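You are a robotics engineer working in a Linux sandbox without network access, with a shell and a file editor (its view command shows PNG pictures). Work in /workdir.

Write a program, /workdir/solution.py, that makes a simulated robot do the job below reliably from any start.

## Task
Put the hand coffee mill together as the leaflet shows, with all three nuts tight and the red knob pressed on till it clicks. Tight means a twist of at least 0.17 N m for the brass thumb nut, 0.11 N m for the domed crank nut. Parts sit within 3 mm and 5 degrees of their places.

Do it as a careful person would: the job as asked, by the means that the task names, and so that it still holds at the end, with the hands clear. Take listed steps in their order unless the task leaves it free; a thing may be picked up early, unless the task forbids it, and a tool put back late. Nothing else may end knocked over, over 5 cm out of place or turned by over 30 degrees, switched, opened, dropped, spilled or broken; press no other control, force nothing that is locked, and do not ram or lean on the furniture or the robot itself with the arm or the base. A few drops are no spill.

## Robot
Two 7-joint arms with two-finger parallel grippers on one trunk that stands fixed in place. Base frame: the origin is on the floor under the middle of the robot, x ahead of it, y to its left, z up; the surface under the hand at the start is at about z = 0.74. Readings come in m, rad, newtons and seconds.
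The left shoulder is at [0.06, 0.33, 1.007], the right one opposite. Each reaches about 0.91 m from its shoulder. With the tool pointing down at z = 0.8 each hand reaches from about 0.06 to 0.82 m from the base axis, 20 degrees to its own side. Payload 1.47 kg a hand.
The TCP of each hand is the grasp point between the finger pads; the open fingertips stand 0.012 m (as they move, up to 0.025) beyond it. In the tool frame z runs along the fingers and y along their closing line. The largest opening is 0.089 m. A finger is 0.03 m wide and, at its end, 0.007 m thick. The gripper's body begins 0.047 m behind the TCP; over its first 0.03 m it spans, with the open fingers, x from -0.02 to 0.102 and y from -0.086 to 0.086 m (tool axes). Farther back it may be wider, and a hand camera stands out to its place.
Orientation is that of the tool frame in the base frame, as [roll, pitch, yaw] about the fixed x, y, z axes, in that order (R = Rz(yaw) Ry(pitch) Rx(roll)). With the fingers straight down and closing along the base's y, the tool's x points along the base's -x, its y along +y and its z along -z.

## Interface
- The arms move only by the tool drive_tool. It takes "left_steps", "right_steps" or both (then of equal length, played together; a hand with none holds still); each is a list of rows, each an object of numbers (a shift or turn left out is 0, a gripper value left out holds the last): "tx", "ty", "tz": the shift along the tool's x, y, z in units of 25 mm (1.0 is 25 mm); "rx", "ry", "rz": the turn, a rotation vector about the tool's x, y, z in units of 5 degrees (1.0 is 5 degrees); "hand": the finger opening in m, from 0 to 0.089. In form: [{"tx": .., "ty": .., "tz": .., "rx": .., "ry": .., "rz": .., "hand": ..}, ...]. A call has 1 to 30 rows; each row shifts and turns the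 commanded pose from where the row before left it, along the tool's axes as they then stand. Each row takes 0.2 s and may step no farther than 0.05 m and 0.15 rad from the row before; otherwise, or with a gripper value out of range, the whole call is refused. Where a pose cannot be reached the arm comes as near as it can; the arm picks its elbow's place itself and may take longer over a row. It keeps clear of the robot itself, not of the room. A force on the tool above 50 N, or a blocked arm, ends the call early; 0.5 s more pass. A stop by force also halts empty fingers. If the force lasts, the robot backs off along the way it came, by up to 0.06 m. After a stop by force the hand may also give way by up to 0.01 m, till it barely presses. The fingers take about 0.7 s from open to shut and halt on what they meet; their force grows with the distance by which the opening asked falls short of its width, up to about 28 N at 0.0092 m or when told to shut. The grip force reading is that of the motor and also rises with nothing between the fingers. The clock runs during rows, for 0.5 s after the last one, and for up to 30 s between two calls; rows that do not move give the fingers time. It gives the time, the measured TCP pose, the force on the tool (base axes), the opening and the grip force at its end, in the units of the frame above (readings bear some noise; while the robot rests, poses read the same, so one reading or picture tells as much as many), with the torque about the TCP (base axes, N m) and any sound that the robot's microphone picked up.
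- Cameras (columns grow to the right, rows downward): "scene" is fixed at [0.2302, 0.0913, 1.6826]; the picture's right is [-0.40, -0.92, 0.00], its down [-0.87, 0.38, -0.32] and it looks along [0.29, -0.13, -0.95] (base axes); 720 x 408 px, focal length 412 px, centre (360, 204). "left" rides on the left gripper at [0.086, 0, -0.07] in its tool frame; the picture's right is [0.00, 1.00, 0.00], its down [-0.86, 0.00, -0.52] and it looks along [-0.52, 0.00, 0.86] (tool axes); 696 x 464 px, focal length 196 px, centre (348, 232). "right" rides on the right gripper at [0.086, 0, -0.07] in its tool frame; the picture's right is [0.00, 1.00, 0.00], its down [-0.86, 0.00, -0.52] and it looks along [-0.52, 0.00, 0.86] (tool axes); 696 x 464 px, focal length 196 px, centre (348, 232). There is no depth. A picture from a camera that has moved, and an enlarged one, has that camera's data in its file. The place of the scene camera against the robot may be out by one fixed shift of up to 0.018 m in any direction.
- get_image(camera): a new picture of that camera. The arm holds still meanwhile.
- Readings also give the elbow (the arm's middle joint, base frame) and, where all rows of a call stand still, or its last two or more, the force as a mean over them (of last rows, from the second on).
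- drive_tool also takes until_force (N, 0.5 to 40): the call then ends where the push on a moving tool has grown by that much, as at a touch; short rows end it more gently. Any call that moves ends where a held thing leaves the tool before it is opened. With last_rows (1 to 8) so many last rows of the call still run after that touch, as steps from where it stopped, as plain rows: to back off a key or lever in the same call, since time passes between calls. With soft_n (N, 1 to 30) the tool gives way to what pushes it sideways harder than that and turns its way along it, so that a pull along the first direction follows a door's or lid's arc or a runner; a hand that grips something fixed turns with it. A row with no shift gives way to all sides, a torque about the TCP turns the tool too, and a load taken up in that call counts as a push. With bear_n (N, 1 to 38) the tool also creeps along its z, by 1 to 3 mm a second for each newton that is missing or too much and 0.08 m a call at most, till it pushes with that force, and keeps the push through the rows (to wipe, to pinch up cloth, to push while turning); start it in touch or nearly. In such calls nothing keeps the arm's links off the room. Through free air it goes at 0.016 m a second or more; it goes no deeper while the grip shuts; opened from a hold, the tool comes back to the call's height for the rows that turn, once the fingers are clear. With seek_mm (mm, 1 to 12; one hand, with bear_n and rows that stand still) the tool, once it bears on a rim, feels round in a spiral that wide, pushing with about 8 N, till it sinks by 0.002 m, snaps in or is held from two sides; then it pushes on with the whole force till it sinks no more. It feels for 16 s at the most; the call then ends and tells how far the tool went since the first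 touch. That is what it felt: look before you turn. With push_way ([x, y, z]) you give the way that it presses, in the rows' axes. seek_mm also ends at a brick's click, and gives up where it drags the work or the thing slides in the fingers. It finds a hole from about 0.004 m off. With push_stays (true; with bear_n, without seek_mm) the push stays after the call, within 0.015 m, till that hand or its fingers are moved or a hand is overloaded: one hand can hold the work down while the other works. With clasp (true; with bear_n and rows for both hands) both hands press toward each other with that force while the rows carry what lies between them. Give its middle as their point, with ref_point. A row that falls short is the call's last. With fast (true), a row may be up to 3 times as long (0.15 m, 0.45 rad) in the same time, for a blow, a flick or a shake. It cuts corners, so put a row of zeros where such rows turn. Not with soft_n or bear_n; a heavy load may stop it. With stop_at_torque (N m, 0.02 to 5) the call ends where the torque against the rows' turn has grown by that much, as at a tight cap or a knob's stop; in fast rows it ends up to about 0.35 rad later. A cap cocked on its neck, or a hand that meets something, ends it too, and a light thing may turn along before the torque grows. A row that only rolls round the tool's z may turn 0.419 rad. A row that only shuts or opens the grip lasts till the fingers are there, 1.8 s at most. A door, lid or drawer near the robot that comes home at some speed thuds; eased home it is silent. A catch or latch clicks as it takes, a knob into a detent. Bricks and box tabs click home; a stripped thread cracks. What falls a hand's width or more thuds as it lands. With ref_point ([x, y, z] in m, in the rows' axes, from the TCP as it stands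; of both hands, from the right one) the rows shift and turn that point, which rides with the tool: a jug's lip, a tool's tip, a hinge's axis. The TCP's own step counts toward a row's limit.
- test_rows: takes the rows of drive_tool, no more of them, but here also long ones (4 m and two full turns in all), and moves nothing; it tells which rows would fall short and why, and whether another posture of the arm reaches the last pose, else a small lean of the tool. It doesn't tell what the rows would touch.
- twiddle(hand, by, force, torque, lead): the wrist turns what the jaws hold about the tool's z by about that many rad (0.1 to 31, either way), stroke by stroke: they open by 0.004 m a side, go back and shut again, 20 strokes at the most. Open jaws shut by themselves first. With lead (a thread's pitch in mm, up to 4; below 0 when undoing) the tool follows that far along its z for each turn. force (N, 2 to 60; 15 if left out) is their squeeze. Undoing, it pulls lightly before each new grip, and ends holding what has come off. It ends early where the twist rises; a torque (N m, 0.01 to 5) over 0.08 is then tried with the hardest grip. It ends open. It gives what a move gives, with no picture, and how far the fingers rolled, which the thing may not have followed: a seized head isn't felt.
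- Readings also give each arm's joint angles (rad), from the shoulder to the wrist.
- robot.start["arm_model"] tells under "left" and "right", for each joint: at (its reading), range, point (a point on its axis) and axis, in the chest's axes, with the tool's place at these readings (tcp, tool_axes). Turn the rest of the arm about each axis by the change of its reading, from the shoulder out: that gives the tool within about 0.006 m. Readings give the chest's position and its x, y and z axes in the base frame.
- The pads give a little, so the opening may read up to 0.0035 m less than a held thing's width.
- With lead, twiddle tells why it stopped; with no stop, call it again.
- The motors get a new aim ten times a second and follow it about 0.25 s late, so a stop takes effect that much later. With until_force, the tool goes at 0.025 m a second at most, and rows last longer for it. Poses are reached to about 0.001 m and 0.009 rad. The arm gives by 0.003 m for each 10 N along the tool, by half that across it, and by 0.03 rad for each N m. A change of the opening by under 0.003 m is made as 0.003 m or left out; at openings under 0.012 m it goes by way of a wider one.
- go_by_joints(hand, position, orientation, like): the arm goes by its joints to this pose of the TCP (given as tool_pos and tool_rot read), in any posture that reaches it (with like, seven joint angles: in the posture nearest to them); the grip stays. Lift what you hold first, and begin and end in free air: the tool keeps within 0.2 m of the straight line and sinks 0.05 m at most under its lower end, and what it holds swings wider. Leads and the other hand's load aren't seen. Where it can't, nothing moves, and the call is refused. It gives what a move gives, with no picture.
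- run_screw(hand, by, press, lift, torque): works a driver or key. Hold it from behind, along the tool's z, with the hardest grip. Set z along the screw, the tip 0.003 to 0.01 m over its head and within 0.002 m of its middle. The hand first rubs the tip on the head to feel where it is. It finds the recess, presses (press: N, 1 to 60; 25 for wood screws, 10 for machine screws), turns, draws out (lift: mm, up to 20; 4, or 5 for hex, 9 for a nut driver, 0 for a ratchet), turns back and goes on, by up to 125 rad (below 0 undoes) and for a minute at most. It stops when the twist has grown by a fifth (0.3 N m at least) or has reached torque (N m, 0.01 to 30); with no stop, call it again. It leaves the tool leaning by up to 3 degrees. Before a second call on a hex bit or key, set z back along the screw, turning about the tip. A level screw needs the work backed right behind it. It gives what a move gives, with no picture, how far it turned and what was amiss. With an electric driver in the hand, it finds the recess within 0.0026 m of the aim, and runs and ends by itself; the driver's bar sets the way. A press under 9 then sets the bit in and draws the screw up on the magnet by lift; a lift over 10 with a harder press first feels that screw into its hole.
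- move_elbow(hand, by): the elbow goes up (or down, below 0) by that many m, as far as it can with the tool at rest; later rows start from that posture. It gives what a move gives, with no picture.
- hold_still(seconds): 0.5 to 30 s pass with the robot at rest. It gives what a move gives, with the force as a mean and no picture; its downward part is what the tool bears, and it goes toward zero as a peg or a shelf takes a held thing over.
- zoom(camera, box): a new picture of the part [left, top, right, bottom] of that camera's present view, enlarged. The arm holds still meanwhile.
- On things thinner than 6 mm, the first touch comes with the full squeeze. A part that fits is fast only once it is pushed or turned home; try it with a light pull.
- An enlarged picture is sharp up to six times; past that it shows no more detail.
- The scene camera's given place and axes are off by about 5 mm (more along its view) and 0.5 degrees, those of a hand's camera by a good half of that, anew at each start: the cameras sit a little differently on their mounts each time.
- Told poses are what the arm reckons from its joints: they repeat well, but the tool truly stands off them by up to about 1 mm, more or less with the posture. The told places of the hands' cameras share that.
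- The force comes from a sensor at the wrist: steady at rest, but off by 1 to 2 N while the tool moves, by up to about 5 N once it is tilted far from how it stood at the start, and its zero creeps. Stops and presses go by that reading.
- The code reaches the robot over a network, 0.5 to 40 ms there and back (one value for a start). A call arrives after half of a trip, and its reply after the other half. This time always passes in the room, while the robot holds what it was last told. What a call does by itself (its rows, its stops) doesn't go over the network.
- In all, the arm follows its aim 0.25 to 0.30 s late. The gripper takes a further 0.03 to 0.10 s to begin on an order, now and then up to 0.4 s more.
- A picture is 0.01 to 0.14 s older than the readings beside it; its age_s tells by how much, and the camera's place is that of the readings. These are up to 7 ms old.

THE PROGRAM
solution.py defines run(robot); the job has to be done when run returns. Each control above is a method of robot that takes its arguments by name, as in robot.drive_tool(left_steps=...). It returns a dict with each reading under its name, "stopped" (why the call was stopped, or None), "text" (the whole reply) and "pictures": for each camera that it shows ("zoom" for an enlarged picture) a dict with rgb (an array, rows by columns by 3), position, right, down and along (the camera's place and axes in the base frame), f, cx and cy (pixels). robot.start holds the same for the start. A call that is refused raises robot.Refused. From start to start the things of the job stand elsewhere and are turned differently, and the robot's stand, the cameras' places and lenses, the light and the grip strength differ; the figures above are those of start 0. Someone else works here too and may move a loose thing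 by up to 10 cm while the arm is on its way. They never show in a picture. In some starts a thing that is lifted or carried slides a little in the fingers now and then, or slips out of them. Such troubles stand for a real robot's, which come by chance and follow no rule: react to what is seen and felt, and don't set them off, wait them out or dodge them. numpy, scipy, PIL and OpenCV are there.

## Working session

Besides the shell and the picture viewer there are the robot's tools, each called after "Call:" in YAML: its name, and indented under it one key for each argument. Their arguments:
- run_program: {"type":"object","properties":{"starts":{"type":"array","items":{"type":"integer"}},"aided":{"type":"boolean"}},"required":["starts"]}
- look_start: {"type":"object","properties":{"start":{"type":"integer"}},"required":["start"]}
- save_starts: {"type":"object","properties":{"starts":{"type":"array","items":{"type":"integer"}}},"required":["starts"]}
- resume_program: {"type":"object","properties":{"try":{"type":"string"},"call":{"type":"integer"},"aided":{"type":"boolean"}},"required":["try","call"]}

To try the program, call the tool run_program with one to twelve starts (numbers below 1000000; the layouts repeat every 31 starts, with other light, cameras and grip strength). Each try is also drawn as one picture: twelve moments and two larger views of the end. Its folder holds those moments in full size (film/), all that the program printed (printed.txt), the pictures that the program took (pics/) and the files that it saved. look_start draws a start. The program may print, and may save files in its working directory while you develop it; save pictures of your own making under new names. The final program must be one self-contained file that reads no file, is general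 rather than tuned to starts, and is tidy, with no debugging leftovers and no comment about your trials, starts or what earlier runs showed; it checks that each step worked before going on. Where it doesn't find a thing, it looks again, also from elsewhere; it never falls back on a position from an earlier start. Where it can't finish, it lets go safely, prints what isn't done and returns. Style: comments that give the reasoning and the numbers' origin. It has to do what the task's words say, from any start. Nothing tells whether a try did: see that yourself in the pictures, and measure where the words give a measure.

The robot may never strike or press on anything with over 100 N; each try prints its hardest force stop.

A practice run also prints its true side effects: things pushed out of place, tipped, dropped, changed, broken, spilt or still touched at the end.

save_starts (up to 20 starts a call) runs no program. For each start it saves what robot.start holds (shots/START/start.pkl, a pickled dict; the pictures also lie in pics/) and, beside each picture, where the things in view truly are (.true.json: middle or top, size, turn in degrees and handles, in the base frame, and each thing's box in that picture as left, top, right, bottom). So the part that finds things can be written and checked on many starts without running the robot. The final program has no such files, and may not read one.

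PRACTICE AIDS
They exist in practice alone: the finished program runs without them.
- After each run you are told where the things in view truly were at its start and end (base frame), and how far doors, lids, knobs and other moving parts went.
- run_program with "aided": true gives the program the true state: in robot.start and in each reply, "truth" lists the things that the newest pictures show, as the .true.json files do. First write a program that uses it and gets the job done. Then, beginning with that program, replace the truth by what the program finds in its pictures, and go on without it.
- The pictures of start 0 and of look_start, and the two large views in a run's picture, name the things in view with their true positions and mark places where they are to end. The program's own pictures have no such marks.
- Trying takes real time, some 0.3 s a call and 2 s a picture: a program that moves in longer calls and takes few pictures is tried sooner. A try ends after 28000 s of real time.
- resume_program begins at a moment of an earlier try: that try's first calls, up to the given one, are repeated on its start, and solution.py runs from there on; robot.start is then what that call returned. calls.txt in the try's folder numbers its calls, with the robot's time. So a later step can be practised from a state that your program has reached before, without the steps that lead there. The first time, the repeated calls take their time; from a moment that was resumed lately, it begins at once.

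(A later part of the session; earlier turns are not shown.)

```bash
cd /workdir; cat dev/p1_arm.py dev/p2_vision.py
```

```text
"""Puts the hand coffee mill together in the order of its leaflet.

Lengths are in mm and angles in rad, in the base frame, unless a comment says otherwise.
The sizes of parts and hand were measured on enlarged, rectified camera pictures.
"""
from itertools import product

import cv2
import numpy as np
from scipy.optimize import least_squares, linear_sum_assignment
from scipy.spatial.transform import Rotation

deg = np.radians
BENCH = 740.0                      # height of the bench top
UP = np.array([0.0, 0.0, 1.0])


class Trouble(Exception):
    """A step did not go as planned; the text says how."""


# ---------------------------------------------------------------- geometry

def spin(vector):
    """The rotation matrix of a rotation vector."""
    return Rotation.from_rotvec(vector).as_matrix()


def spin_of(matrix):
    """The rotation vector of a rotation matrix."""
    return Rotation.from_matrix(matrix).as_rotvec()


def yawed(angle):
    return spin(UP * angle)


def heading(angle):
    return np.array([np.cos(angle), np.sin(angle), 0.0])


def wrap(angle, period=2 * np.pi):
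    return (angle + period / 2) % period - period / 2


def unit(v):
    return v / np.maximum(np.linalg.norm(v, axis=-1, keepdims=True), 1e-9)


class Pose:
    """A place and an orientation; a @ b is b carried along with a."""

    def __init__(self, p, R=None):
        self.p = np.array(p, float)
        self.R = np.eye(3) if R is None else np.array(R, float)

    def __matmul__(self, other):
        return Pose(self.p + self.R @ other.p, self.R @ other.R)

    def __add__(self, shift):
        return Pose(self.p + shift, self.R)

    def __sub__(self, shift):
        return Pose(self.p - shift, self.R)

    def inverse(self):
        return Pose(-self.R.T @ self.p, self.R.T)

    def outward(self, points):
        return np.asarray(points) @ self.R.T + self.p

    def inward(self, points):
        return (points - self.p) @ self.R

    def turned(self, vector, about):
        R = spin(vector)
        return Pose(about + R @ (self.p - about), R @ self.R)

    @property
    def yaw(self):
        return np.arctan2(self.R[1, 0], self.R[0, 0])

    @property
    def tilt(self):
        return np.arccos(np.clip(self.R[2, 2], -1, 1))


def between(a, b, share):
    return Pose(a.p + share * (b.p - a.p), spin(share * spin_of(b.R @ a.R.T)) @ a.R)


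def attitude(azimuth, lean):
    """Tool axes with the fingers leaning from straight down toward `azimuth`.

    The camera is on the upper side, so a lean lifts it clear of the work, and the
    closing line stays level, so upright parts are gripped squarely at any lean.
    """
    return yawed(azimuth) @ spin([0, -lean, 0]) @ np.diag([1.0, -1.0, -1.0])


# ---------------------------------------------------------------- the arms

CAMERA_PITCH = deg(31.13)          # the hand camera looks this far back toward the fingers
CAMERA = Pose([86, 0, -70], np.array([[0, 1, 0],
                                      [-np.cos(CAMERA_PITCH), 0, -np.sin(CAMERA_PITCH)],
                                      [-np.sin(CAMERA_PITCH), 0, np.cos(CAMERA_PITCH)]]).T)
WIDE_OPEN = 88.7
ROW_TURN = 0.13                    # a little under the most that a row may turn


def tip_reach(width):
    """How far the fingertips stand beyond the TCP: they swing on links 54.7 mm long."""
    return 25 - 54.7 + np.sqrt(54.7 ** 2 - (width / 2 - 9.1) ** 2)


class Arm:
    """One arm: its latest readings, its kinematics and its plain moves."""

    def __init__(self, robot, side, start):
        self.robot, self.side = robot, side
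        self.sign = 1 if side == "left" else -1
        self.camera = CAMERA       # in the tool frame, until it is calibrated
        self.wood = None           # the tint that the mill's lid has in this camera
        self.load = self.held = None       # the part in the fingers, and its pose in the tool frame
        self.read(start)
        self.aim, self.idle_force = self.tool, self.force
        model, chest = start["arm_model"][side], np.array(start["chest position"])
        self.q0 = np.array(model["at"])
        self.limits = np.array(model["range"])
        self.points = (np.array(model["point"]) + chest) * 1000
        self.axes = unit(np.array(model["axis"]))
        self.tool0 = Pose((np.array(model["tcp"]) + chest) * 1000, self.tool.R)

    def read(self, reply):
        get = lambda name: np.array(reply[f"{self.side}_{name}"], float)
        self.tool = Pose(get("tool_pos") * 1000, Rotation.from_euler("xyz", get("tool_rot")).as_matrix())
        self.force, self.moment = get("contact_force"), get("moment")
        self.width, self.q = float(get("width")) * 1000, get("joint angles")
        self.stopped, self.text = reply.get("stopped"), reply.get("text", "")

    def forward(self, q):
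        """Tool places, tool axes, joint points and joint axes for rows of joint angles."""
        R, t = np.tile(np.eye(3), (len(q), 1, 1)), np.zeros((len(q), 3))
        points, axes = [], []
        for point, axis, angle in zip(self.points, self.axes, (q - self.q0).T):
            points.append(R @ point + t)
            axes.append(R @ axis)
            R = R @ spin(axis * angle[:, None])
            t = points[-1] - R @ point
        return R @ self.tool0.p + t, R @ self.tool0.R, np.stack(points, 1), np.stack(axes, 1)

    def solve(self, poses, q, rounds=40):
        """Joint angles for the poses, by damped least squares from the rows of q.

        The spare freedom keeps the elbow upright (third joint near zero). Also gives how
        well each posture serves: 0 if it misses its pose or is close to a joint's end, to full
        stretch or to the trunk, else the Jacobian's smallest singular value.
        """
        p, R = np.array([a.p for a in poses]), np.array([a.R for a in poses])
        q = np.array(q, float)
        for i in range(rounds + 1):
            p1, R1, points, axes = self.forward(q)
            error = np.c_[(p - p1) / 1000, 0.3 * spin_of(R @ R1.transpose(0, 2, 1))]
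            J = np.concatenate([np.cross(axes, p1[:, None] - points) / 1000, 0.3 * axes], 2)
            JJ = J.transpose(0, 2, 1) @ J
            if i == rounds:
                break
            late = i >= rounds - 6
            inverse = J @ np.linalg.inv(JJ + (1e-5 if late else 3e-4) * np.eye(6))
            bias = np.zeros_like(q)
            bias[:, 2] = 0 if late else -0.3 * q[:, 2]
            step = bias + np.einsum("nij,nj->ni", inverse, error - np.einsum("nij,ni->nj", J, bias))
            step *= np.minimum(1, 0.5 / np.maximum(np.abs(step).max(1, keepdims=True), 1e-9))
            q = np.clip(q + step, self.limits[:, 0], self.limits[:, 1])
        room = np.minimum(q - self.limits[:, 0], self.limits[:, 1] - q).min(1)
        good = (np.linalg.norm(error, axis=1) < 5e-4) & (room > 0.12) & (q[:, 3] > 0.6) & (np.abs(q[:, 2]) < 1)
        return q, good * (p[:, 0] > 200) * np.sqrt(np.linalg.eigvalsh(JJ)[:, 0].clip(0))

    def postures(self, poses):
        """The best joint angles for each pose, tried from several postures of the wrist."""
        wrists = [(0, 0.8, 0), (0, 0.8, 2.3), (0, 0.8, -2.3), (1.2, 0.8, -1.2), (-1.2, 0.8, 1.2), (0, -0.7, 0)]
        seeds = []
        for pose in poses:
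            x, y, _ = pose.p - 200 * pose.R[:, 2] - self.points[0]
            seeds += [(-self.sign * np.arctan2(y, x), 0.3, 0, 1.8, *wrist) for wrist in wrists]
        q, merit = self.solve([pose for pose in poses for _ in wrists], seeds)
        rank = np.where(merit > 0, merit - 0.012 * np.abs(q[:, 4]) - 0.003 * np.abs(q[:, 6]), -1)
        best = rank.reshape(len(poses), -1).argmax(1) + len(wrists) * np.arange(len(poses))
        return q[best], merit[best]

    def drive(self, poses, hand=None, **options):
        """Leads the tool through the poses, one row each (units: 25 mm and 5 degrees)."""
        rows = []
        for last, pose in zip([self.aim] + poses, poses):
            step = last.inverse() @ pose
            values = np.r_[step.p / 25, spin_of(step.R) / deg(5)].round(6)
            rows.append(dict(zip(("tx", "ty", "tz", "rx", "ry", "rz"), map(float, values))))
        if hand is not None:
            rows[0]["hand"] = min(hand, WIDE_OPEN) / 1000
        self.read(self.robot.drive_tool(**{self.side + "_steps": rows}, **options))
        # Rows count from the commanded pose. A stop leaves that on the rows' way, as far as the tool got.
        if {"bear_n", "soft_n"} & set(options) or "is now the measured one" in self.text:
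            self.aim = self.tool
        elif self.stopped:
            way = [between(a, b, k) for a, b in zip([self.aim] + poses, poses) for k in np.linspace(0, 1, 21)]
            self.aim = min(way, key=lambda pose: np.linalg.norm(np.r_[pose.p - self.tool.p, 60 * (pose.R - self.tool.R).ravel()]))
        else:
            self.aim = poses[-1]
        # Some calls shift it unseen. The joints follow to 0.5 mm and 6 mrad, and give under a
        # push; any larger gap is taken to be such a shift.
        give = max(np.linalg.norm(self.force - self.idle_force) - 1.2, 0)
        shift, turn = self.tool.p - self.aim.p, spin_of(self.tool.R @ self.aim.R.T)
        shift -= shift.clip(-0.5 - give, 0.5 + give)
        turn -= turn.clip(-0.006 - 0.003 * give, 0.006 + 0.003 * give)
        self.aim = self.aim.turned(turn, self.aim.p) + shift
        self.check_load()

    def check_load(self):
        if self.load and self.width < 4:
            part, self.load = self.load, None
            part.pose, part.lost = self.tool @ self.held, True
            raise Trouble(f"the {part.kind.name} slipped out of the fingers")

    def follow(self, poses, **options):
        """Drives any number of rows; a stop ends them, and so does a row that falls short."""
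        for i in range(0, len(poses), 30):
            self.drive(poses[i:i + 30], **options)
            if self.stopped or np.linalg.norm(self.aim.p - poses[i:i + 30][-1].p) > 9:
                break

    def move(self, goal, step=35.0, **options):
        """Goes straight to the goal in rows of at most `step`."""
        gap = self.aim.inverse() @ goal
        n = int(max(np.linalg.norm(gap.p) / step - 1e-6, np.linalg.norm(spin_of(gap.R)) / ROW_TURN)) + 1
        self.follow([between(self.aim, goal, k / n) for k in range(1, n + 1)], **options)

    def swing(self, goal, q):
        """Goes to the goal by turning all joints evenly to `q`, which keeps them off their ends.

        go_by_joints does just that, unless the curve is wide or sinks (then it is taken in halves) or
        the hand ends level. That last stretch is driven as rows; the elbow sags in them and is raised again.
        """
        angles = np.linspace(self.q, q, 41)
        p, R, _, _ = self.forward(angles)
        steep = R[:, 2, 2] < -0.25
        wide = np.linalg.norm(p - np.linspace(p[0], p[-1], 41), axis=1).max() > 180 or p[:, 2].min() < p[[0, -1], 2].min() - 40
        k = 20 * wide if steep[-1] else max(np.flatnonzero(steep), default=0) - 1
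        if k > 4:
            self.swing(Pose(p[k], R[k]), angles[k])
            return self.swing(goal, q)
        by_rows = not steep[-1]
        if steep[-1]:
            try:
                self.read(self.robot.go_by_joints(hand=self.side, position=(goal.p / 1000).tolist(), like=q.tolist(),
                                                  orientation=Rotation.from_matrix(goal.R).as_euler("xyz").tolist()))
                self.aim = self.tool if self.stopped else goal
                log("BAD POSTURE", q, self.q) if np.abs(q - self.q)[[1, 3, 5]].max() > 0.2 and not self.stopped else 0  # DEV
                self.check_load()
            except self.robot.Refused as e:
                log("REFUSED", e)  # DEV
                by_rows = True
        if by_rows:
            shifts = np.linalg.norm(np.diff(p, axis=0), axis=1) / 24
            turns = np.linalg.norm(spin_of(R[1:] @ R[:-1].transpose(0, 2, 1)), axis=1) / ROW_TURN
            p, R, _, _ = self.forward(np.linspace(self.q, q, int(40 * max(*shifts, *turns)) + 2))
            self.follow([*map(Pose, p[1:-1], R[1:-1]), goal])
            if not self.stopped and abs(self.q[2] - q[2]) > 0.15:
                self.read(self.robot.move_elbow(hand=self.side, by=0.2))
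        self.idle_force = self.force
        if self.stopped or np.linalg.norm(self.tool.p - goal.p) > 5:
            raise Trouble(f"the {self.side} arm did not get to {goal.p.round()}")

    def grip(self, width):
        self.drive([self.aim], hand=width)

    def picture(self, box):
        return View(self.robot.zoom(camera=self.side, box=box)["pictures"]["zoom"], self)

    def look(self, centre, radius):
        """An enlarged picture that holds a ball of this radius round `centre`."""
        x, y, z = (self.tool @ self.camera).inward(np.asarray(centre, float))
        half = int(np.clip(196 * radius * (x * x + y * y + z * z) / max(z, 20) ** 3, 39, 232))
        u = int(np.clip(348 + 196 * x / z, 1.5 * half, 696 - 1.5 * half))
        v = int(np.clip(232 + 196 * y / z, half, 464 - half))
        return self.picture([max(0, u - 3 * half // 2), v - half, min(696, u + 3 * half // 2), v + half])


# ---------------------------------------------------------------- pictures

def hand_blocks(width):
    """The hand as boxes (low corner, high corner) in the tool frame, fingers first."""
    h, tip = width / 2, tip_reach(width)
    finger = [((-15.5, h, tip - 18), (15.5, h + 7, tip + 1)),
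              ((-15.5, h, tip - 38), (15.5, h + 12, tip - 18)),
              ((-19, h, -48), (19, h + 14, tip - 38))]
    # The outer link runs slantwise from the finger's root to an elbow beside the body.
    ys, zs = np.linspace(h + 12, 50 + 0.42 * width, 5), np.r_[np.linspace(tip - 38, -37 - 0.3 * width, 5)[:-1], -80]
    finger += [((-14, ys[k] - 10, zs[k + 1]), (14, ys[k + 1], zs[k])) for k in range(4)]
    mirrored = [((a[0], -b[1], a[2]), (b[0], -a[1], b[2])) for a, b in finger]
    body = [((-31, -53, -90), (31, 53, -47)), ((-38, -50, -150), (38, 50, -90)),
            ((-72, -28, -128), (-38, 28, -78))]
    return np.array(finger + mirrored + body, float)


class View:
    """A picture of a hand camera, with the place of the hand as it was taken."""

    def __init__(self, picture, arm):
        self.rgb, self.f = picture["rgb"], picture["f"]
        self.centre = np.array([picture["cx"], picture["cy"]]) - 0.5     # pixel indices
        self.tool, self.width, self.eye, self.wood = arm.tool, arm.width, arm.tool @ arm.camera, arm.wood
        self.screens = []          # solids or pieces that hide what lies behind them
        # In the logarithm an edge is as strong in the arm's shadow as in full light.
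        self.log = cv2.GaussianBlur(np.log(self.rgb.astype(np.float32) + 12), (0, 0), 0.9)

    def project(self, points, eye=None):
        v = (eye or self.eye).inward(points)
        return self.centre + self.f * v[..., :2] / np.maximum(v[..., 2:], 1)

    def sample(self, uv, image=None):
        uv = uv.astype(np.float32)
< truncated lines 322-336 >
...e] * np.arange(1.5, 170, 3)[:, None]).any(1)
        return seen

    def normals(self, points, tangents, eye=None):
        """Pixels of edge points, and the unit normals of the edges there."""
        uv = self.project(points, eye)
        along = unit(self.project(points + 0.05 * tangents, eye) - uv)
        return uv, np.c_[-along[:, 1], along[:, 0]]

    def nearest_edges(self, uv, normals, reach, rising=False):
        """Offset (pixels) and strength of the best edge within `reach` along each normal."""
        steps = np.arange(-int(2 * reach) - 2, int(2 * reach) + 3) / 2
        cut = self.sample(uv[:, None] + steps[None, :, None] * normals[:, None])
        slope = cut[:, 2:] - cut[:, :-2]
        slope = slope.mean(2).clip(0) if rising else np.sqrt((slope ** 2).mean(2))
        peak = (slope[:, 1:-1] >= slope[:, :-2]) & (slope[:, 1:-1] > slope[:, 2:])
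        # Near edges are preferred, so that a strong neighbour does not draw the model off.
        k = (np.sqrt(slope[:, 1:-1]) * peak * np.exp(-0.7 * (steps[2:-2] / reach) ** 2)).argmax(1)
        i = np.arange(len(uv))
        before, at, after = slope[i, k], slope[i, k + 1], slope[i, k + 2]
        shift = (0.25 * (before - after) / np.minimum(before - 2 * at + after, -1e-6)).clip(-0.5, 0.5)
        return steps[k + 2] + shift, at * peak[i, k]

    def tint(self, points):
        """The median colour at the points, as logarithms: red to green, green to blue, brightness."""
        colours = self.sample(self.project(points)[None])[0]
        return np.median(np.c_[-np.diff(colours), colours.mean(1)], 0)


def edge_field(image, blur, floor):
    """The gradient with its angle doubled, so that it is the same for light-to-dark and dark-to-light.

    Its length tends to 1 for slopes above `floor` (per pixel).
    """
    smooth, mean = cv2.GaussianBlur(image, (0, 0), blur), np.full((1, 3), 1 / 3)
    gx, gy = cv2.Sobel(smooth, -1, 1, 0, scale=1 / 8), cv2.Sobel(smooth, -1, 0, 1, scale=1 / 8)
    a, b = cv2.transform(gx * gx - gy * gy, mean), cv2.transform(2 * gx * gy, mean)
    size = cv2.magnitude(a, b) + floor ** 2
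    return a / size, b / size


def robust_step(J, residuals, weights, scale, pull, widths):
    """One Gauss-Newton step with Cauchy weights and a prior that pulls by `pull`."""
    w = weights / (1 + (residuals / scale) ** 2)
    prior = 1 / np.square(widths)
    return np.linalg.solve(J.T @ (J * w[:, None]) + np.diag(prior), J.T @ (w * residuals) + prior * pull)


# ---------------------------------------------------------------- camera calibration

def finger_outline(width):
    """Points, tangents and outward directions on the edges that the hand shows its camera."""
    h, tip = width / 2, tip_reach(width)
    lines = [((15, h + 2.8, tip), (15, h + 6.2, tip), (0, 0, 1), 6),                # tip
             ((15, h + 7, tip - 1.5), (15, h + 7, tip - 15.5), (0, 1, 0), 12),      # back, thin part
             ((15, h + 11.55, tip - 20), (15, h + 11.55, tip - 32), (0, 1, 0), 12),  # back, thick part
             ((9, h, tip + 1.2), (-9, h, tip + 1.2), (0, -1, 0), 12),               # end of the pad
             ((-15.5, h, tip - 5), (-15.5, h, tip - 30), (0, -1, 0), 14)]           # far side of the pad
    if width < 60:
        lines.append(((15, h + 9, tip - 18), (15, h + 10.8, tip - 18), (0, 0, 1), 6))   # step in the back
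    if width < 30:
        lines.append(((29.9, h + 4, -47), (29.9, h + 14, -47), (-1, 0, 0), 16))     # rim of the white body
    rows = [np.c_[np.linspace(a, b, n), np.tile(unit(np.subtract(b, a)), (n, 1)), np.tile(out, (n, 1))]
            for a, b, out, n in lines]
    rows = np.vstack(rows)
    rows = np.vstack([rows, rows * np.tile([1, -1, 1], 3)])
    return rows[:, :3], rows[:, 3:6], rows[:, 6:]


def camera_from_fingers(views):
    """The camera's true pose in the tool frame, and the share of finger edges that agree.

    The mount is off by several mm, far more than the fits allow. The black fingers stand at
    known places in the tool frame, right where parts are held, so they make the best gauge.
    """
    outlines = [finger_outline(view.width) for view in views]
    mount = lambda x: Pose(CAMERA.p + CAMERA.R @ x[:3], CAMERA.R @ spin(x[3:]))

    # A first guess: the shift that puts dark just inside the outline and light just outside.
    shifts = np.mgrid[-9:9.1:0.6, -9:9.1:0.6, -12:12.1:2].reshape(3, -1).T
    score = np.zeros(len(shifts))
    for view, (points, _, out) in zip(views, outlines):
        grey = cv2.GaussianBlur(view.log.mean(2), (0, 0), 2)
        keep = points[:, 2] > -40
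        light, dark = (view.sample(view.project(side[None] - (shifts @ CAMERA.R.T)[:, None], CAMERA), grey)
                       for side in ((points + 0.8 * out)[keep], (points - 0.8 * out)[keep]))
        score += (light - dark).clip(-0.3, 0.3).sum(1)
    x = np.r_[shifts[score.argmax()], 0, 0, 0]

    nudges = np.diag([0.01] * 3 + [1e-4] * 3)
    for reach in (10, 10, 7, 5, 4, 3, 3, 2, 2):
        J, offsets, weights = [], [], []
        for view, (points, tangents, out) in zip(views, outlines):
            uv, n = view.normals(points, tangents, mount(x))
            n *= np.sign(((view.project(points + 0.1 * out, mount(x)) - uv) * n).sum(1))[:, None]
            offset, strength = view.nearest_edges(uv, n, reach, rising=True)
            J.append(np.array([((view.project(points, mount(x + d)) - uv) * n).sum(1) / d.sum() for d in nudges]).T)
            offsets.append(offset)
            weights.append(strength > 0.04)
        offsets, weights = np.concatenate(offsets), np.concatenate(weights)
        x += robust_step(np.vstack(J), offsets, weights, reach / 3, -x, [4, 4, 8, 0.01, 0.01, 0.01])
    return mount(x), np.mean(weights & (np.abs(offsets) < 0.8))


def camera_from_parallax(camera, tools, sights):
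    """Refines a camera by where it saw the middle of the mill's lid from several tool poses.

    The fingers leave open a slide along the line of sight and a tilt about their tips.
    Gives the camera and the largest disagreement that remains.
    """
    tips = np.array([0, 0, 15.0])
    mount = lambda x: camera.turned(camera.R @ [x[0], x[1], 0], tips) + x[2] * unit(camera.p - tips)

    def errors(x):
        places = np.array([(tool @ mount(x)).outward(sight) for tool, sight in zip(tools, sights)])
        return np.r_[(places - places.mean(0))[:, :2].ravel(), (places[:, 2] - BENCH - LID) / 2]

    best = least_squares(errors, np.zeros(3), loss="soft_l1", f_scale=0.4)
    return mount(best.x), np.abs(best.fun).max()


# ---------------------------------------------------------------- shapes and their fitting

class Turned:
    """A turned piece: a closed profile of (radius, height) about an upright axis at `at`.

    `rims` are the corners whose circles show well from above; `flanks` are the corners from which a
    straight side runs to the next corner and shows as an outline. From the side or below, all count.
    """

    def __init__(self, profile, rims, flanks=(), at=(0, 0, 0)):
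        self.profile, self.rims, self.flanks = np.array(profile, float), rims, flanks
        self.at = np.array(at, float)
        self.low = self.profile[:, 1].min()
        cells = np.round((self.profile - [0, self.low]) * 10).astype(np.int32)
        solid = np.zeros(cells.max(0)[::-1] + 4, np.uint8)
        cv2.fillPoly(solid, [cells + [0, 1]], 1)
        self.solid = cv2.erode(solid, np.ones((3, 3), np.uint8)) > 0      # cells of 0.1 mm

    def holds(self, points):
        d = points - self.at
        i = np.round((d[..., 2] - self.low) * 10 + 1).astype(int).clip(0, self.solid.shape[0] - 1)
        j = np.round(np.hypot(d[..., 0], d[..., 1]) * 10).astype(int).clip(0, self.solid.shape[1] - 1)
        return self.solid[i, j]

    def edges(self, eye):
        eye, rims, flanks = eye - self.at, list(self.rims), self.flanks
        if unit(eye - self.low * UP)[2] < 0.55:
            rims = np.flatnonzero(self.profile[:, 0] > 0)
            flanks = np.flatnonzero((np.diff(self.profile[:, 1]) > 2) & (self.profile[1:, 0] > 0))
        points, tangents = [np.zeros((0, 3))], [np.zeros((0, 3))]
        for r, z in self.profile[rims]:
            a = np.linspace(0, 2 * np.pi, int(np.clip(5 * r, 24, 90)), endpoint=False)
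            points.append(np.c_[r * np.cos(a), r * np.sin(a), np.full_like(a, z)])
            tangents.append(np.c_[-np.sin(a), np.cos(a), np.zeros_like(a)])
        for k in flanks:
            (r0, z0), (r1, z1) = self.profile[k], self.profile[k + 1]
            # The outline lies where the surface's normal is square to the line of sight.
            cosine = (r0 + (eye[2] - z0) * (r1 - r0) / (z1 - z0)) / max(np.hypot(*eye[:2]), 1e-6)
            if abs(cosine) < 0.9:
                for a in np.arctan2(eye[1], eye[0]) + np.arccos(cosine) * np.array([1, -1]):
                    ends = r0 * heading(a) + z0 * UP, r1 * heading(a) + z1 * UP
                    line = np.linspace(*ends, int(np.clip(abs(z1 - z0), 6, 30)))[1:-1]
                    points.append(line)
                    tangents.append(np.tile(unit(ends[1] - ends[0]), (len(line), 1)))
        return np.vstack(points) + self.at, np.vstack(tangents)


class Block:
    """A box-shaped piece that hides what lies behind or in it."""

    def __init__(self, low, high):
        self.low, self.high = np.array(low) + 0.15, np.array(high) - 0.15

    def holds(self, points):
        return ((points > self.low) & (points < self.high)).all(-1)

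    def edges(self, eye):
        return np.zeros((0, 3)), np.zeros((0, 3))


class Lines:
    """Straight edges, each given by its two ends."""

    def __init__(self, *lines):
        runs = [np.linspace(a, b, int(np.clip(np.linalg.norm(np.subtract(a, b)) / 2, 6, 30)))[1:-1] for a, b in lines]
        self.points = np.vstack(runs)
        self.tangents = np.vstack([np.tile(unit(run[-1] - run[0]), (len(run), 1)) for run in runs])

    def holds(self, points):
        return np.zeros(points.shape[:-1], bool)

    def edges(self, eye):
        return self.points, self.tangents


class Moved:
    """A piece of another shape, at that shape's pose."""

    def __init__(self, piece, pose):
        self.piece, self.pose = piece, pose

    def holds(self, points):
        return self.piece.holds(self.pose.inward(points))

    def edges(self, eye):
        points, tangents = self.piece.edges(self.pose.inward(eye))
        return self.pose.outward(points), tangents @ self.pose.R.T


def visible_edges(shape, eye):
    """The edge points of a shape (a list of pieces) that an eye sees, all in the shape's frame."""
    points, tangents = map(np.vstack, zip(*(piece.edges(eye) for piece in shape)))
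    sight = points[:, None] + unit(eye - points)[:, None] * np.geomspace(0.6, 130, 70)[:, None]
    free = ~np.any([piece.holds(sight).any(1) for piece in shape], 0)
    return points[free], tangents[free]


def edges_in(view, shape, pose):
    points, tangents = visible_edges(shape, pose.inward(view.eye.p))
    points, tangents = pose.outward(points), tangents @ pose.R.T
    seen = view.shows(points)
    return points[seen], tangents[seen]


def matcher(view, pose, pitch):
    """A function that tells how well edge points match the picture, for each of their shifts; `pitch` is its grain."""
    blur = max(0.7 * pitch * view.f / view.eye.inward(pose.p)[2], 0.8)            # pixels
    field = np.dstack(edge_field(view.log, blur, 0.03 / blur))

    def match(points, tangents, shifts):
        _, n = view.normals(points, tangents)
        doubled = np.c_[n[:, 0] ** 2 - n[:, 1] ** 2, 2 * n[:, 0] * n[:, 1]]
        return (view.sample(view.project(points + shifts[:, None]), field) * doubled).sum(2).mean(1)
    return match


def slide_search(view, shape, poses, axes, reach):
    """Scores and poses, best first: each pose shifted along two axes to where its edges match best."""
    pitch = max(0.3, reach / 16)
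    match, ticks = matcher(view, poses[0], pitch), np.arange(-reach, reach + 1e-6, pitch)
    shifts = np.stack(np.meshgrid(ticks, ticks), -1).reshape(-1, 2) @ axes
    results = [(0.0, poses[0])]
    for pose in poses:
        points, tangents = edges_in(view, shape, pose)
        if len(points) >= 12:
            every = len(points) // 150 + 1
            score = match(points[::every], tangents[::every], shifts) - 0.03 * np.linalg.norm(shifts, axis=1) / reach
            results.append((score.max(), pose + shifts[score.argmax()]))
    return sorted(results, key=lambda result: -result[0])


def turn_search(view, shape, pose, reach):
    """The pose turned about the upright, by up to `reach`, to where its edges match best."""
    match, (points, tangents) = matcher(view, pose, 0.5), edges_in(view, shape, pose)
    score = lambda R: match((points - pose.p) @ R.T + pose.p, tangents @ R.T, np.zeros((1, 3)))[0]
    return Pose(pose.p, max(map(yawed, np.arange(-reach, reach, 0.006)), key=score) @ pose.R) if len(points) else pose


def fit(views, shape, pose, widths, search=0.0, frame=np.eye(3), pivot=(0, 0, 0), first=1.2):
    """The pose that lays the shape's edges on those in the pictures, and the share that agree.

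    `widths` tells how far the pose may be off: three shifts along and three turns about the
    columns of `frame`, the turns round the shape's point `pivot`. With `search`, the shifts
    along the first two columns are tried out that far to begin with.
    """
    if search:
        pose = slide_search(views[-1], shape, [pose], frame.T[:2], search)[0][1]
    widths, moved, support = np.maximum(widths, 1e-6), np.zeros(6), 0.0
    for reach in np.r_[first, first, np.geomspace(first, 0.3, 6), 0.3]:
        about = pose.outward(np.array(pivot, float))
        J, offsets, weights = [], [], []
        for view in views:
            points, tangents = edges_in(view, shape, pose)
            if len(points) < 12:
                continue
            scale = view.f / view.eye.inward(points)[:, 2].mean()
            uv, n = view.normals(points, tangents)
            offset, strength = view.nearest_edges(uv, n, max(reach * scale, 1.5))
            motions = [np.tile(axis, (len(points), 1)) for axis in frame.T]
            motions += [np.cross(axis, points - about) for axis in frame.T]
            J.append(np.array([((view.project(points + 1e-3 * m) - uv) * n).sum(1) for m in motions]).T * 1e3 / scale)
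            offsets.append(offset / scale)
            weights.append(np.clip(strength / 0.02 - 0.5, 0, 1))
        if not J:
            return pose, 0.0
        J, offsets, weights = np.vstack(J), np.concatenate(offsets), np.concatenate(weights)
        # Neighbouring points share their errors, so all together count as good to 0.04 mm.
        x = robust_step(J, offsets, weights / (0.04 ** 2 * len(offsets) / 2), reach / 2.5, -moved, widths)
        moved += x
        pose = pose.turned(frame @ x[3:], about) + frame @ x[:3]
        support = np.mean(weights * (np.abs(offsets) < max(0.2, 0.8 / scale)))
    return pose, support
```

```bash
cd /workdir; cat dev/p3_parts.py dev/p4_room.py
```

```text
# ---------------------------------------------------------------- the mill and its parts
# Each shape has its origin at the middle of its underside, standing as it is fitted. The mill's
# frame is on the bench under the middle of its pocket, x away from the robot.

PLATE, LID, HALF_BOX = 11.5, 85.0, 63.0      # top of the iron plate, top and half width of the box
POCKET_DEPTH, SPINDLE_FOOT = 12.0, 56.0
CRANK_SEAT, HEXAGON_TOP, SPINDLE_TIP = 159.5, 170.0, 184.0
STUDS = np.array([[-49.1, 49.1, 0], [49.1, -49.1, 0]])
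STUD_TOP, EAR, EAR_SPAN = 103.0, 6.5, 69.45
CRANK_LENGTH = 80.0


def stud(at):
    return Turned([(0, LID), (3, LID), (2.8, STUD_TOP - 2), (2.05, STUD_TOP), (0, STUD_TOP)], [3], [1], at)


def square(half, z, cut=4):
    a = half - cut
    return [((s * half, -a, z), (s * half, a, z)) for s in (1, -1)] + [((-a, s * half, z), (a, s * half, z)) for s in (1, -1)]


BOX = [Lines(*square(HALF_BOX, LID - 0.5)), Block((-63, -63, 0), (63, 63, 54)),
       Turned([(22.55, LID - 0.5), (22.55, LID - 12), (17.5, LID - 12), (17.5, 54), (60, 54), (60, LID - 0.5)], [0]),
       *map(stud, STUDS)]
RING = [Turned([(15.55, 0), (21.95, 0), (21.95, 23.4), (21.4, 24), (17.9, 24)], [0, 2, 4])]
SPINDLE = [Turned([(0, 0), (14.2, 0), (14.2, 18), (7, 42), (6.05, 42), (6.05, 103), (5.4, 103), (5.4, 114), (3.8, 114),
                   (3.8, 125), (3, 128), (0, 128)], [2, 3, 5, 10], [2, 4, 8])]
REST = [Turned([(0, 0), (30, 0), (30, 12), (22, 12), (22, 26), (15, 26), (15, 12), (0, 12)], [2, 4, 5])]
HOPPER = [Turned([(23, 0), (29.85, 0), (29.85, 49.5), (26.35, 50)], [2, 3], [1]),
          Turned([(8.42, 40), (12.45, 40), (12.45, 49.7), (8.42, 49.7)], [2, 3]),
          Lines(*[((s * 32, t * 10.1, EAR), (s * 68, t * 10.1, EAR)) for s in (1, -1) for t in (1, -1)]),
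          *[Turned([(4, 0), (10.1, 0), (10.1, EAR), (4, EAR)], [3], at=(s * EAR_SPAN, 0, 0)) for s in (1, -1)]]
THUMB_NUT = [Turned([(3.3, 0), (7.8, 0), (7.8, 8.3), (12.2, 8.3), (12.1, 18.3), (11.5, 18.9), (3.3, 18.9)], [3, 4, 6], [3])]
BUSH = [Turned([(6.35, 0), (8, 0), (8, 8.5), (12, 8.5), (12, 22), (11, 23), (6.35, 23)], [3, 4, 6], [3])]
COVER = [Turned([(12.6, 1.5), (13.5, 0), (29.85, 0), (29.85, 10), (29, 11), (13.5, 11), (12.6, 10)], [0, 3, 6], [2])]
COLLAR = [Turned([(6.25, 0), (15.55, 0), (15.55, 9.7), (7.3, 10), (6.25, 9.2)], [0, 1, 2, 3])]
DOMED_NUT = [Turned([(4.3, 0), (8.9, 0), (8.9, 4.9), (11.8, 4.9), (12.25, 17.5), (7.3, 22.7), (0, 22.7), (0, 14), (4.3, 14)],
                    [3, 4, 5], [3])]
KNOB = [Turned([(3, 0), (9, 0), (9, 17), (14, 22), (14, 33), (9, 38), (0, 38), (0, 16), (3, 16)],
               [1, 3, 4, 5], [1, 2, 3, 4])]
# The crank's origin is under its hexagonal hole; its x runs toward the knob's pin.
HEXAGON = [6.45 * heading(k * np.pi / 3) + 10 * UP for k in range(7)]
CRANK_HUB = [Turned([(5.6, 0), (12.45, 0), (12.45, 10), (5.6, 10)], [1, 2]), Lines(*zip(HEXAGON, HEXAGON[1:]))]
CRANK_ARM = [Turned([(0, 0), (9.55, 0), (9.55, 10), (3, 10), (3, 26), (2, 27), (0, 27)], [1, 2, 5], [3], (CRANK_LENGTH, 0, 0)),
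             Block((9, -6, 3), (CRANK_LENGTH, 6, 10.3)),
             Lines(*[((13, s * 6, 10), (CRANK_LENGTH - 9, s * 6, 10)) for s in (1, -1)])]
# The drawer's origin is where tray and front meet; its x runs the way that it slides in.
TRAY = 88.0
DRAWER = [Block((-8, -32.4, 0), (0, 32.4, 38)), Block((0, -28, 0), (TRAY, 28, 5)),
          *[Block((x, -28, 0), (x + 4, 28, 33)) for x in (0, TRAY - 4)],
          *[Block((0, y, 0), (TRAY, y + 4, 33)) for y in (-28, 24)],
          Lines(*[((4, s * y, z), (TRAY - 3, s * y, z)) for s in (1, -1) for y, z in ((28, 32.8), (24, 32.8), (24, 5), (28, 0))],
                *[((x, -24, z), (x, 24, z)) for x, z in ((TRAY, 32.8), (TRAY - 4, 32.8), (TRAY - 4, 5), (TRAY, 0))],
                *[((x, -31, z), (x, 31, z)) for x, z in ((0, 38), (-8, 38), (-8, 0))],
                *[((-8, s * 32.4, z), (0, s * 32.4, z)) for s in (1, -1) for z in (0, 38)])]


# ---------------------------------------------------------------- room for the hands

class Solid:
    """Room to keep out of: a box between two corners, or the upright cylinder that fills it."""

    def __init__(self, low, high, rounded=False, frame=Pose([0, 0, 0])):
        self.half, self.pose = np.subtract(high, low) / 2, frame @ Pose(np.add(high, low) / 2)
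        self.rounded = rounded

    def at(self, frame):
        return Solid(-self.half, self.half, self.rounded, frame @ self.pose)

    def distance(self, points):
        d = np.abs(self.pose.inward(points))
        if self.rounded:
            d = np.stack([np.hypot(d[..., 0], d[..., 1]), d[..., 2]], -1) - self.half[1:]
        else:
            d = d - self.half
        return np.linalg.norm(d.clip(0), axis=-1) + d.max(-1).clip(None, 0)

    def holds(self, points):
        return self.distance(points) < 1

    def skin(self, spacing=10):
        """Points all over the surface."""
        ticks = [np.linspace(-h, h, int(2 * h / spacing) + 2) for h in self.half]
        points = np.stack(np.meshgrid(*ticks), -1).reshape(-1, 3)
        points = points[(np.abs(points) > self.half - 1e-6).any(1)]
        if self.rounded:
            points[:, :2] = unit(points[:, :2]) * np.abs(points[:, :2]).max(1, keepdims=True)
        return self.pose.outward(points)


def post(radius, top, x=0.0, y=0.0):
    return Solid((x - radius, y - radius, 0), (x + radius, y + radius, top), rounded=True)


# The fittings of the workplace, in the mill's frame.
LEAFLETS = Pose([122, 0, 0], spin([0, deg(31), 0]))       # they lean back from a line behind the mill
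FITTINGS = [*[Solid((0, a, 0), (170, b, 310), frame=LEAFLETS) for a, b in ((-800, -319), (-191, 226), (312, 760))],
            post(76, 24, -135, -360),                                                   # tower stand
            *[post(8, 235, x, y) for x, y in ((-77, -360), (-163, -311), (-163, -410))],    # and its rods
            post(36, 14, 17, -367), *[post(24, 14, x, y) for x, y in ((66, -367), (-7, -326), (-7, -408))],
            Solid((-400, -800, 0), (110, -450, 180)),                                   # its loose parts
            *[post(23, 13, x, 284) for x in (-171, -95, -19)], post(28, 10, 65, 279),   # valve handwheels, seal
            Solid((-230, 330, 0), (110, 760, 65))]                                      # valve manifold
MILL_HULL = [Solid((-94, -76, 0), (74, 76, PLATE)), Solid((-63, -63, 0), (63, 63, LID)),
             *[post(3, STUD_TOP, x, y) for x, y, _ in STUDS]]


def hand_solids(width):
    """The hand with its camera, in the tool frame."""
    return [Solid(*block) for block in hand_blocks(width)] + [Solid((31, -25, -100), (103, 25, -47))]


def hand_points(width):
    """Points on the hand, and the margin that each needs: least at the tips, which are known best."""
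    points = np.vstack([solid.skin() for solid in hand_solids(width)])
    return points, np.interp(points[:, 2], [-90, -47, 5], [8, 3, 0])


LINK = 52.0                        # radius of balls that enclose the arm's links


def link_points(arm, q):
    """Middles of such balls from the shoulder to the hand, for rows of joint angles.

    The forearm runs along the fifth joint's axis and widens to the wrist; the link after it is bent square.
    """
    p, R, joints, axes = arm.forward(q)
    wrist, back, across = joints[:, 5], arm.sign * axes[:, 4], 38 * axes[:, 5]
    root, fork, bend = wrist + 280 * back, wrist + 150 * back, p - 257 * R[:, :, 2]
    links = [(joints[:, 1], joints[:, 2]), (joints[:, 3], root), (root, fork), (fork, wrist + across),
             (fork, wrist - across), (wrist, bend), (bend, p - 175 * R[:, :, 2])]
    return np.concatenate([np.linspace(a, b, 5, axis=1) for a, b in links], 1)


def clearance(arm, q, width, solids, load=None):
    """How far the arm, its hand and its load (points in the tool frame) stay from the solids.

    The bench counts only where it is touched, since the fingertips work just above it.
    """
    p, R, _, _ = arm.forward(q)
    points, margins = hand_points(width)
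    if load is not None:
        points, margins = np.vstack([points, load]), np.r_[margins, np.zeros(len(load))]
    hand, links = points @ R.transpose(0, 2, 1) + p[:, None], link_points(arm, q)
    low = np.minimum((hand[..., 2] - margins).min(1), links[..., 2].min(1) - LINK) - BENCH
    room = np.where(low < -0.5, low, 40.0)
    for solid in solids:
        room = np.minimum(room, solid.distance(links).min(1) - LINK)
        near = solid.distance(p - 50 * R[:, :, 2]) < 170
        if near.any():
            room[near] = np.minimum(room[near], (solid.distance(hand[near]) - margins).min(1))
    return room


def rate(arm, poses, width, solids, way, least=1.0):
    """The cost (infinite where it cannot be done) and the joint angles of working at each tool pose.

    The tool comes in a straight line from the pose shifted by `way`, and needs `least` room all along.
    """
    q, merit = arm.postures(poses)
    q_out, merit_out = arm.solve([pose + way for pose in poses], q, rounds=16)
    merit = np.minimum(merit, merit_out)
    room = np.where(merit > 0.03, 40.0, -np.inf)
    for share in (0, 0.15, 0.4, 1):
        left = room > least
        if left.any():
            room[left] = np.minimum(room[left], clearance(arm, (q + share * (q_out - q))[left], width, solids))
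    # Little room and a posture near a singular one both count against a pose.
    cost = 12 / room.clip(1, 25) - 3 * room.clip(-9, 0) + 0.1 / merit.clip(0.03, 0.09) + 0.15 * np.abs(q[:, 4]) + 0.1 * np.abs(q[:, 6])
    return np.where(room > least, cost, np.inf), q_out


# ---------------------------------------------------------------- kinds of parts and how they are held

class Kind:
    """A kind of part: its shape, the room that it takes, and how the fingers may hold it.

    They close to `width` on the upright line through `spot`, and their tips reach down to the
    height `floor`, all in the part's frame. `bearings` are the directions that the tool may
    have there, and `folds` is the number of turned positions that look and serve alike.
    It may come to rest tipped about its y by one of `tilts`, or about its x by one of `rolls` (degrees).
    """

    def __init__(self, name, shape, tint, hull, width=0, floor=0, spot=(0, 0), bite=(-5, 5), bearings=(0,), folds=48,
                 tilts=(0, 25, 90, 155, 179.9), rolls=()):
        self.name, self.shape, self.tint, self.hull, self.width, self.floor = name, shape, tint, hull, width, floor
        self.spot, self.bite, self.bearings, self.folds = spot, bite, deg(bearings), folds
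        self.skin = np.vstack([solid.skin() for solid in hull])
        low, high = self.skin.min(0), self.skin.max(0)
        self.middle, self.top = (low + high) / 2, high[2]
        self.radius = np.linalg.norm(self.skin - self.middle, axis=1).max()
        points = np.random.default_rng(0).uniform(low, high, (5000, 3))
        self.flesh = points[np.any([piece.holds(points) for piece in shape], 0)][:200]     # where its colour shows
        self.opening = width + 10
        self.stances = [self.resting(spin(deg(turn))) for turn in [(0, -tilt, 0) for tilt in tilts] + [(roll, 0, 0) for roll in rolls]]

    def resting(self, R):
        """The pose with these axes that touches the bench, with the middle above the origin."""
        return Pose([*-(R @ self.middle)[:2], BENCH - (self.skin @ R[2]).min()], R)

    def hold(self, bearing, lean, upside_down=False):
        """The tool's pose in the part's frame. The line runs `bite` = (across, back) from the pad's tip."""
        R, tip = attitude(bearing, lean), tip_reach(self.width)
        corners = [(R @ [x, 0, tip + 1])[2] for x in (-15.5, 15.5)]
        across = np.copysign(self.bite[0], self.bite[0] * np.sin(2 * lean))
        p = np.array([*self.spot, 0]) - R @ [across, 0, tip - self.bite[1]]
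        p[2] = self.top - 1.5 - max(corners) if upside_down else self.floor - min(corners)
        return Pose(p, R)

    def alike(self, pose):
        """The poses that look the same. A lying part has only one that keeps the closing line level."""
        folds = self.folds if abs(pose.R[2, 2]) > 0.85 else 1
        return [pose @ Pose([0, 0, 0], yawed(2 * np.pi * k / folds)) for k in range(folds)]


# Tints are taken against the mill's wooden lid, which cancels the light's and the camera's cast.
WOOD, BRASS, RED, BLUE = (0, 0, 0), (-0.07, 0.6, 0), (0.72, -0.3, -0.1), (-0.7, -0.83, 0.1)
WHITE, STEEL, IRON, PALE_WOOD = (-0.32, -0.32, 0.9), (-0.31, -0.25, 0.35), (-0.31, -0.35, -0.3), (-0.12, -0.05, 0.5)

# Floors: 1.5 clears the bench; ring and bush sink into their seats by 12 and 8.5; the spindle is
# held by its shaft, and the hopper above the studs that come up through its ears.
drawer = Kind("drawer", DRAWER, WOOD, [Solid((0, -28, 0), (TRAY, 28, 33)), Solid((-8, -33, 0), (0, 33, 38)),
                                       Solid((-24, -8, 11), (-8, 8, 28))],
              65, 6, spot=(-4, 0), bite=(0, 12), bearings=(0, 180), folds=1, tilts=(0, 8, 179.9), rolls=(90, -90))
ring = Kind("ring burr", RING, STEEL, [post(22, 24)], 44, 13.5)
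spindle = Kind("spindle", SPINDLE, STEEL, [post(14, 42), post(6, 128)], 12, 58, bite=(3, 8), tilts=(0, 95))
hopper = Kind("hopper", HOPPER, BLUE, [post(30, 50), Solid((-81, -10, 0), (81, 10, EAR))],
              59.6, 27, bite=(0, 6), bearings=range(0, 180, 15), folds=2, tilts=(0, 179.9), rolls=(90,))
thumb_nut = Kind("thumb nut", THUMB_NUT, BRASS, [post(12.1, 19)], 24.2, 4)
bush = Kind("bush", BUSH, WHITE, [post(12, 23)], 24, 10)
cover = Kind("cover", COVER, WOOD, [post(30, 11)], 60, 1.5, tilts=(0, 25, 55, 90))
collar = Kind("collar", COLLAR, BRASS, [post(16, 10)], 31.6, 1.5, tilts=(0, 25, 55, 90))
crank = Kind("crank", CRANK_HUB + CRANK_ARM, IRON, [post(12.4, 10), Solid((0, -6, 0), (CRANK_LENGTH, 6, 10)),
                                                    post(9.6, 10, CRANK_LENGTH), post(3, 27, CRANK_LENGTH)],
             24.8, 1.5, bearings=(-30, -15, 0, 15, 30, 150, 165, 180, 195, 210), folds=1, tilts=(0, -168),
             rolls=(90, -90))
domed_nut = Kind("domed nut", DOMED_NUT, BRASS, [post(12.1, 23)], 24.2, 3)
knob = Kind("knob", KNOB, RED, [post(14, 38)], 28, 12, bite=(0, 8), tilts=(90, 0, 179.9))      # it is laid out on its side
rest = Kind("spindle's rest", REST, PALE_WOOD, [post(30, 12), post(22, 26)])


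class Part:
    """A thing on the bench. If it is `lost`, its pose only tells where to begin looking for it."""

    def __init__(self, kind, pose, lost=False):
        self.kind, self.pose, self.lost = kind, pose, lost
        self.seat = None           # its pose in the mill's frame, once it is fitted

    @property
    def middle(self):
        return self.pose.outward(self.kind.middle)

    @property
    def lying(self):
        return self.pose.tilt > 0.55

    def holds(self, lean):
        """Tool poses in the part's frame for taking it as it stands or lies."""
        if not self.lying:
            return [self.kind.hold(bearing, lean) for bearing in self.kind.bearings]
        x, y, _ = -np.sign(lean) * self.pose.R[2]                  # the fingers must point down
        tool = self.pose @ self.kind.hold(np.arctan2(y, x), lean, upside_down=self.pose.tilt > 2.6)
        ground = max(BENCH, self.pose.outward(self.kind.skin)[:, 2].min())
        low = tool.outward([[x, 0, tip_reach(self.kind.width) + 1] for x in (-15.5, 15.5)])[:, 2].min()
        return [self.pose.inverse() @ (tool + max(ground + 1.5 - low, 0) * UP)]

    def solids(self):
        return [] if self.lost else [solid.at(self.pose) for solid in self.kind.hull]
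```

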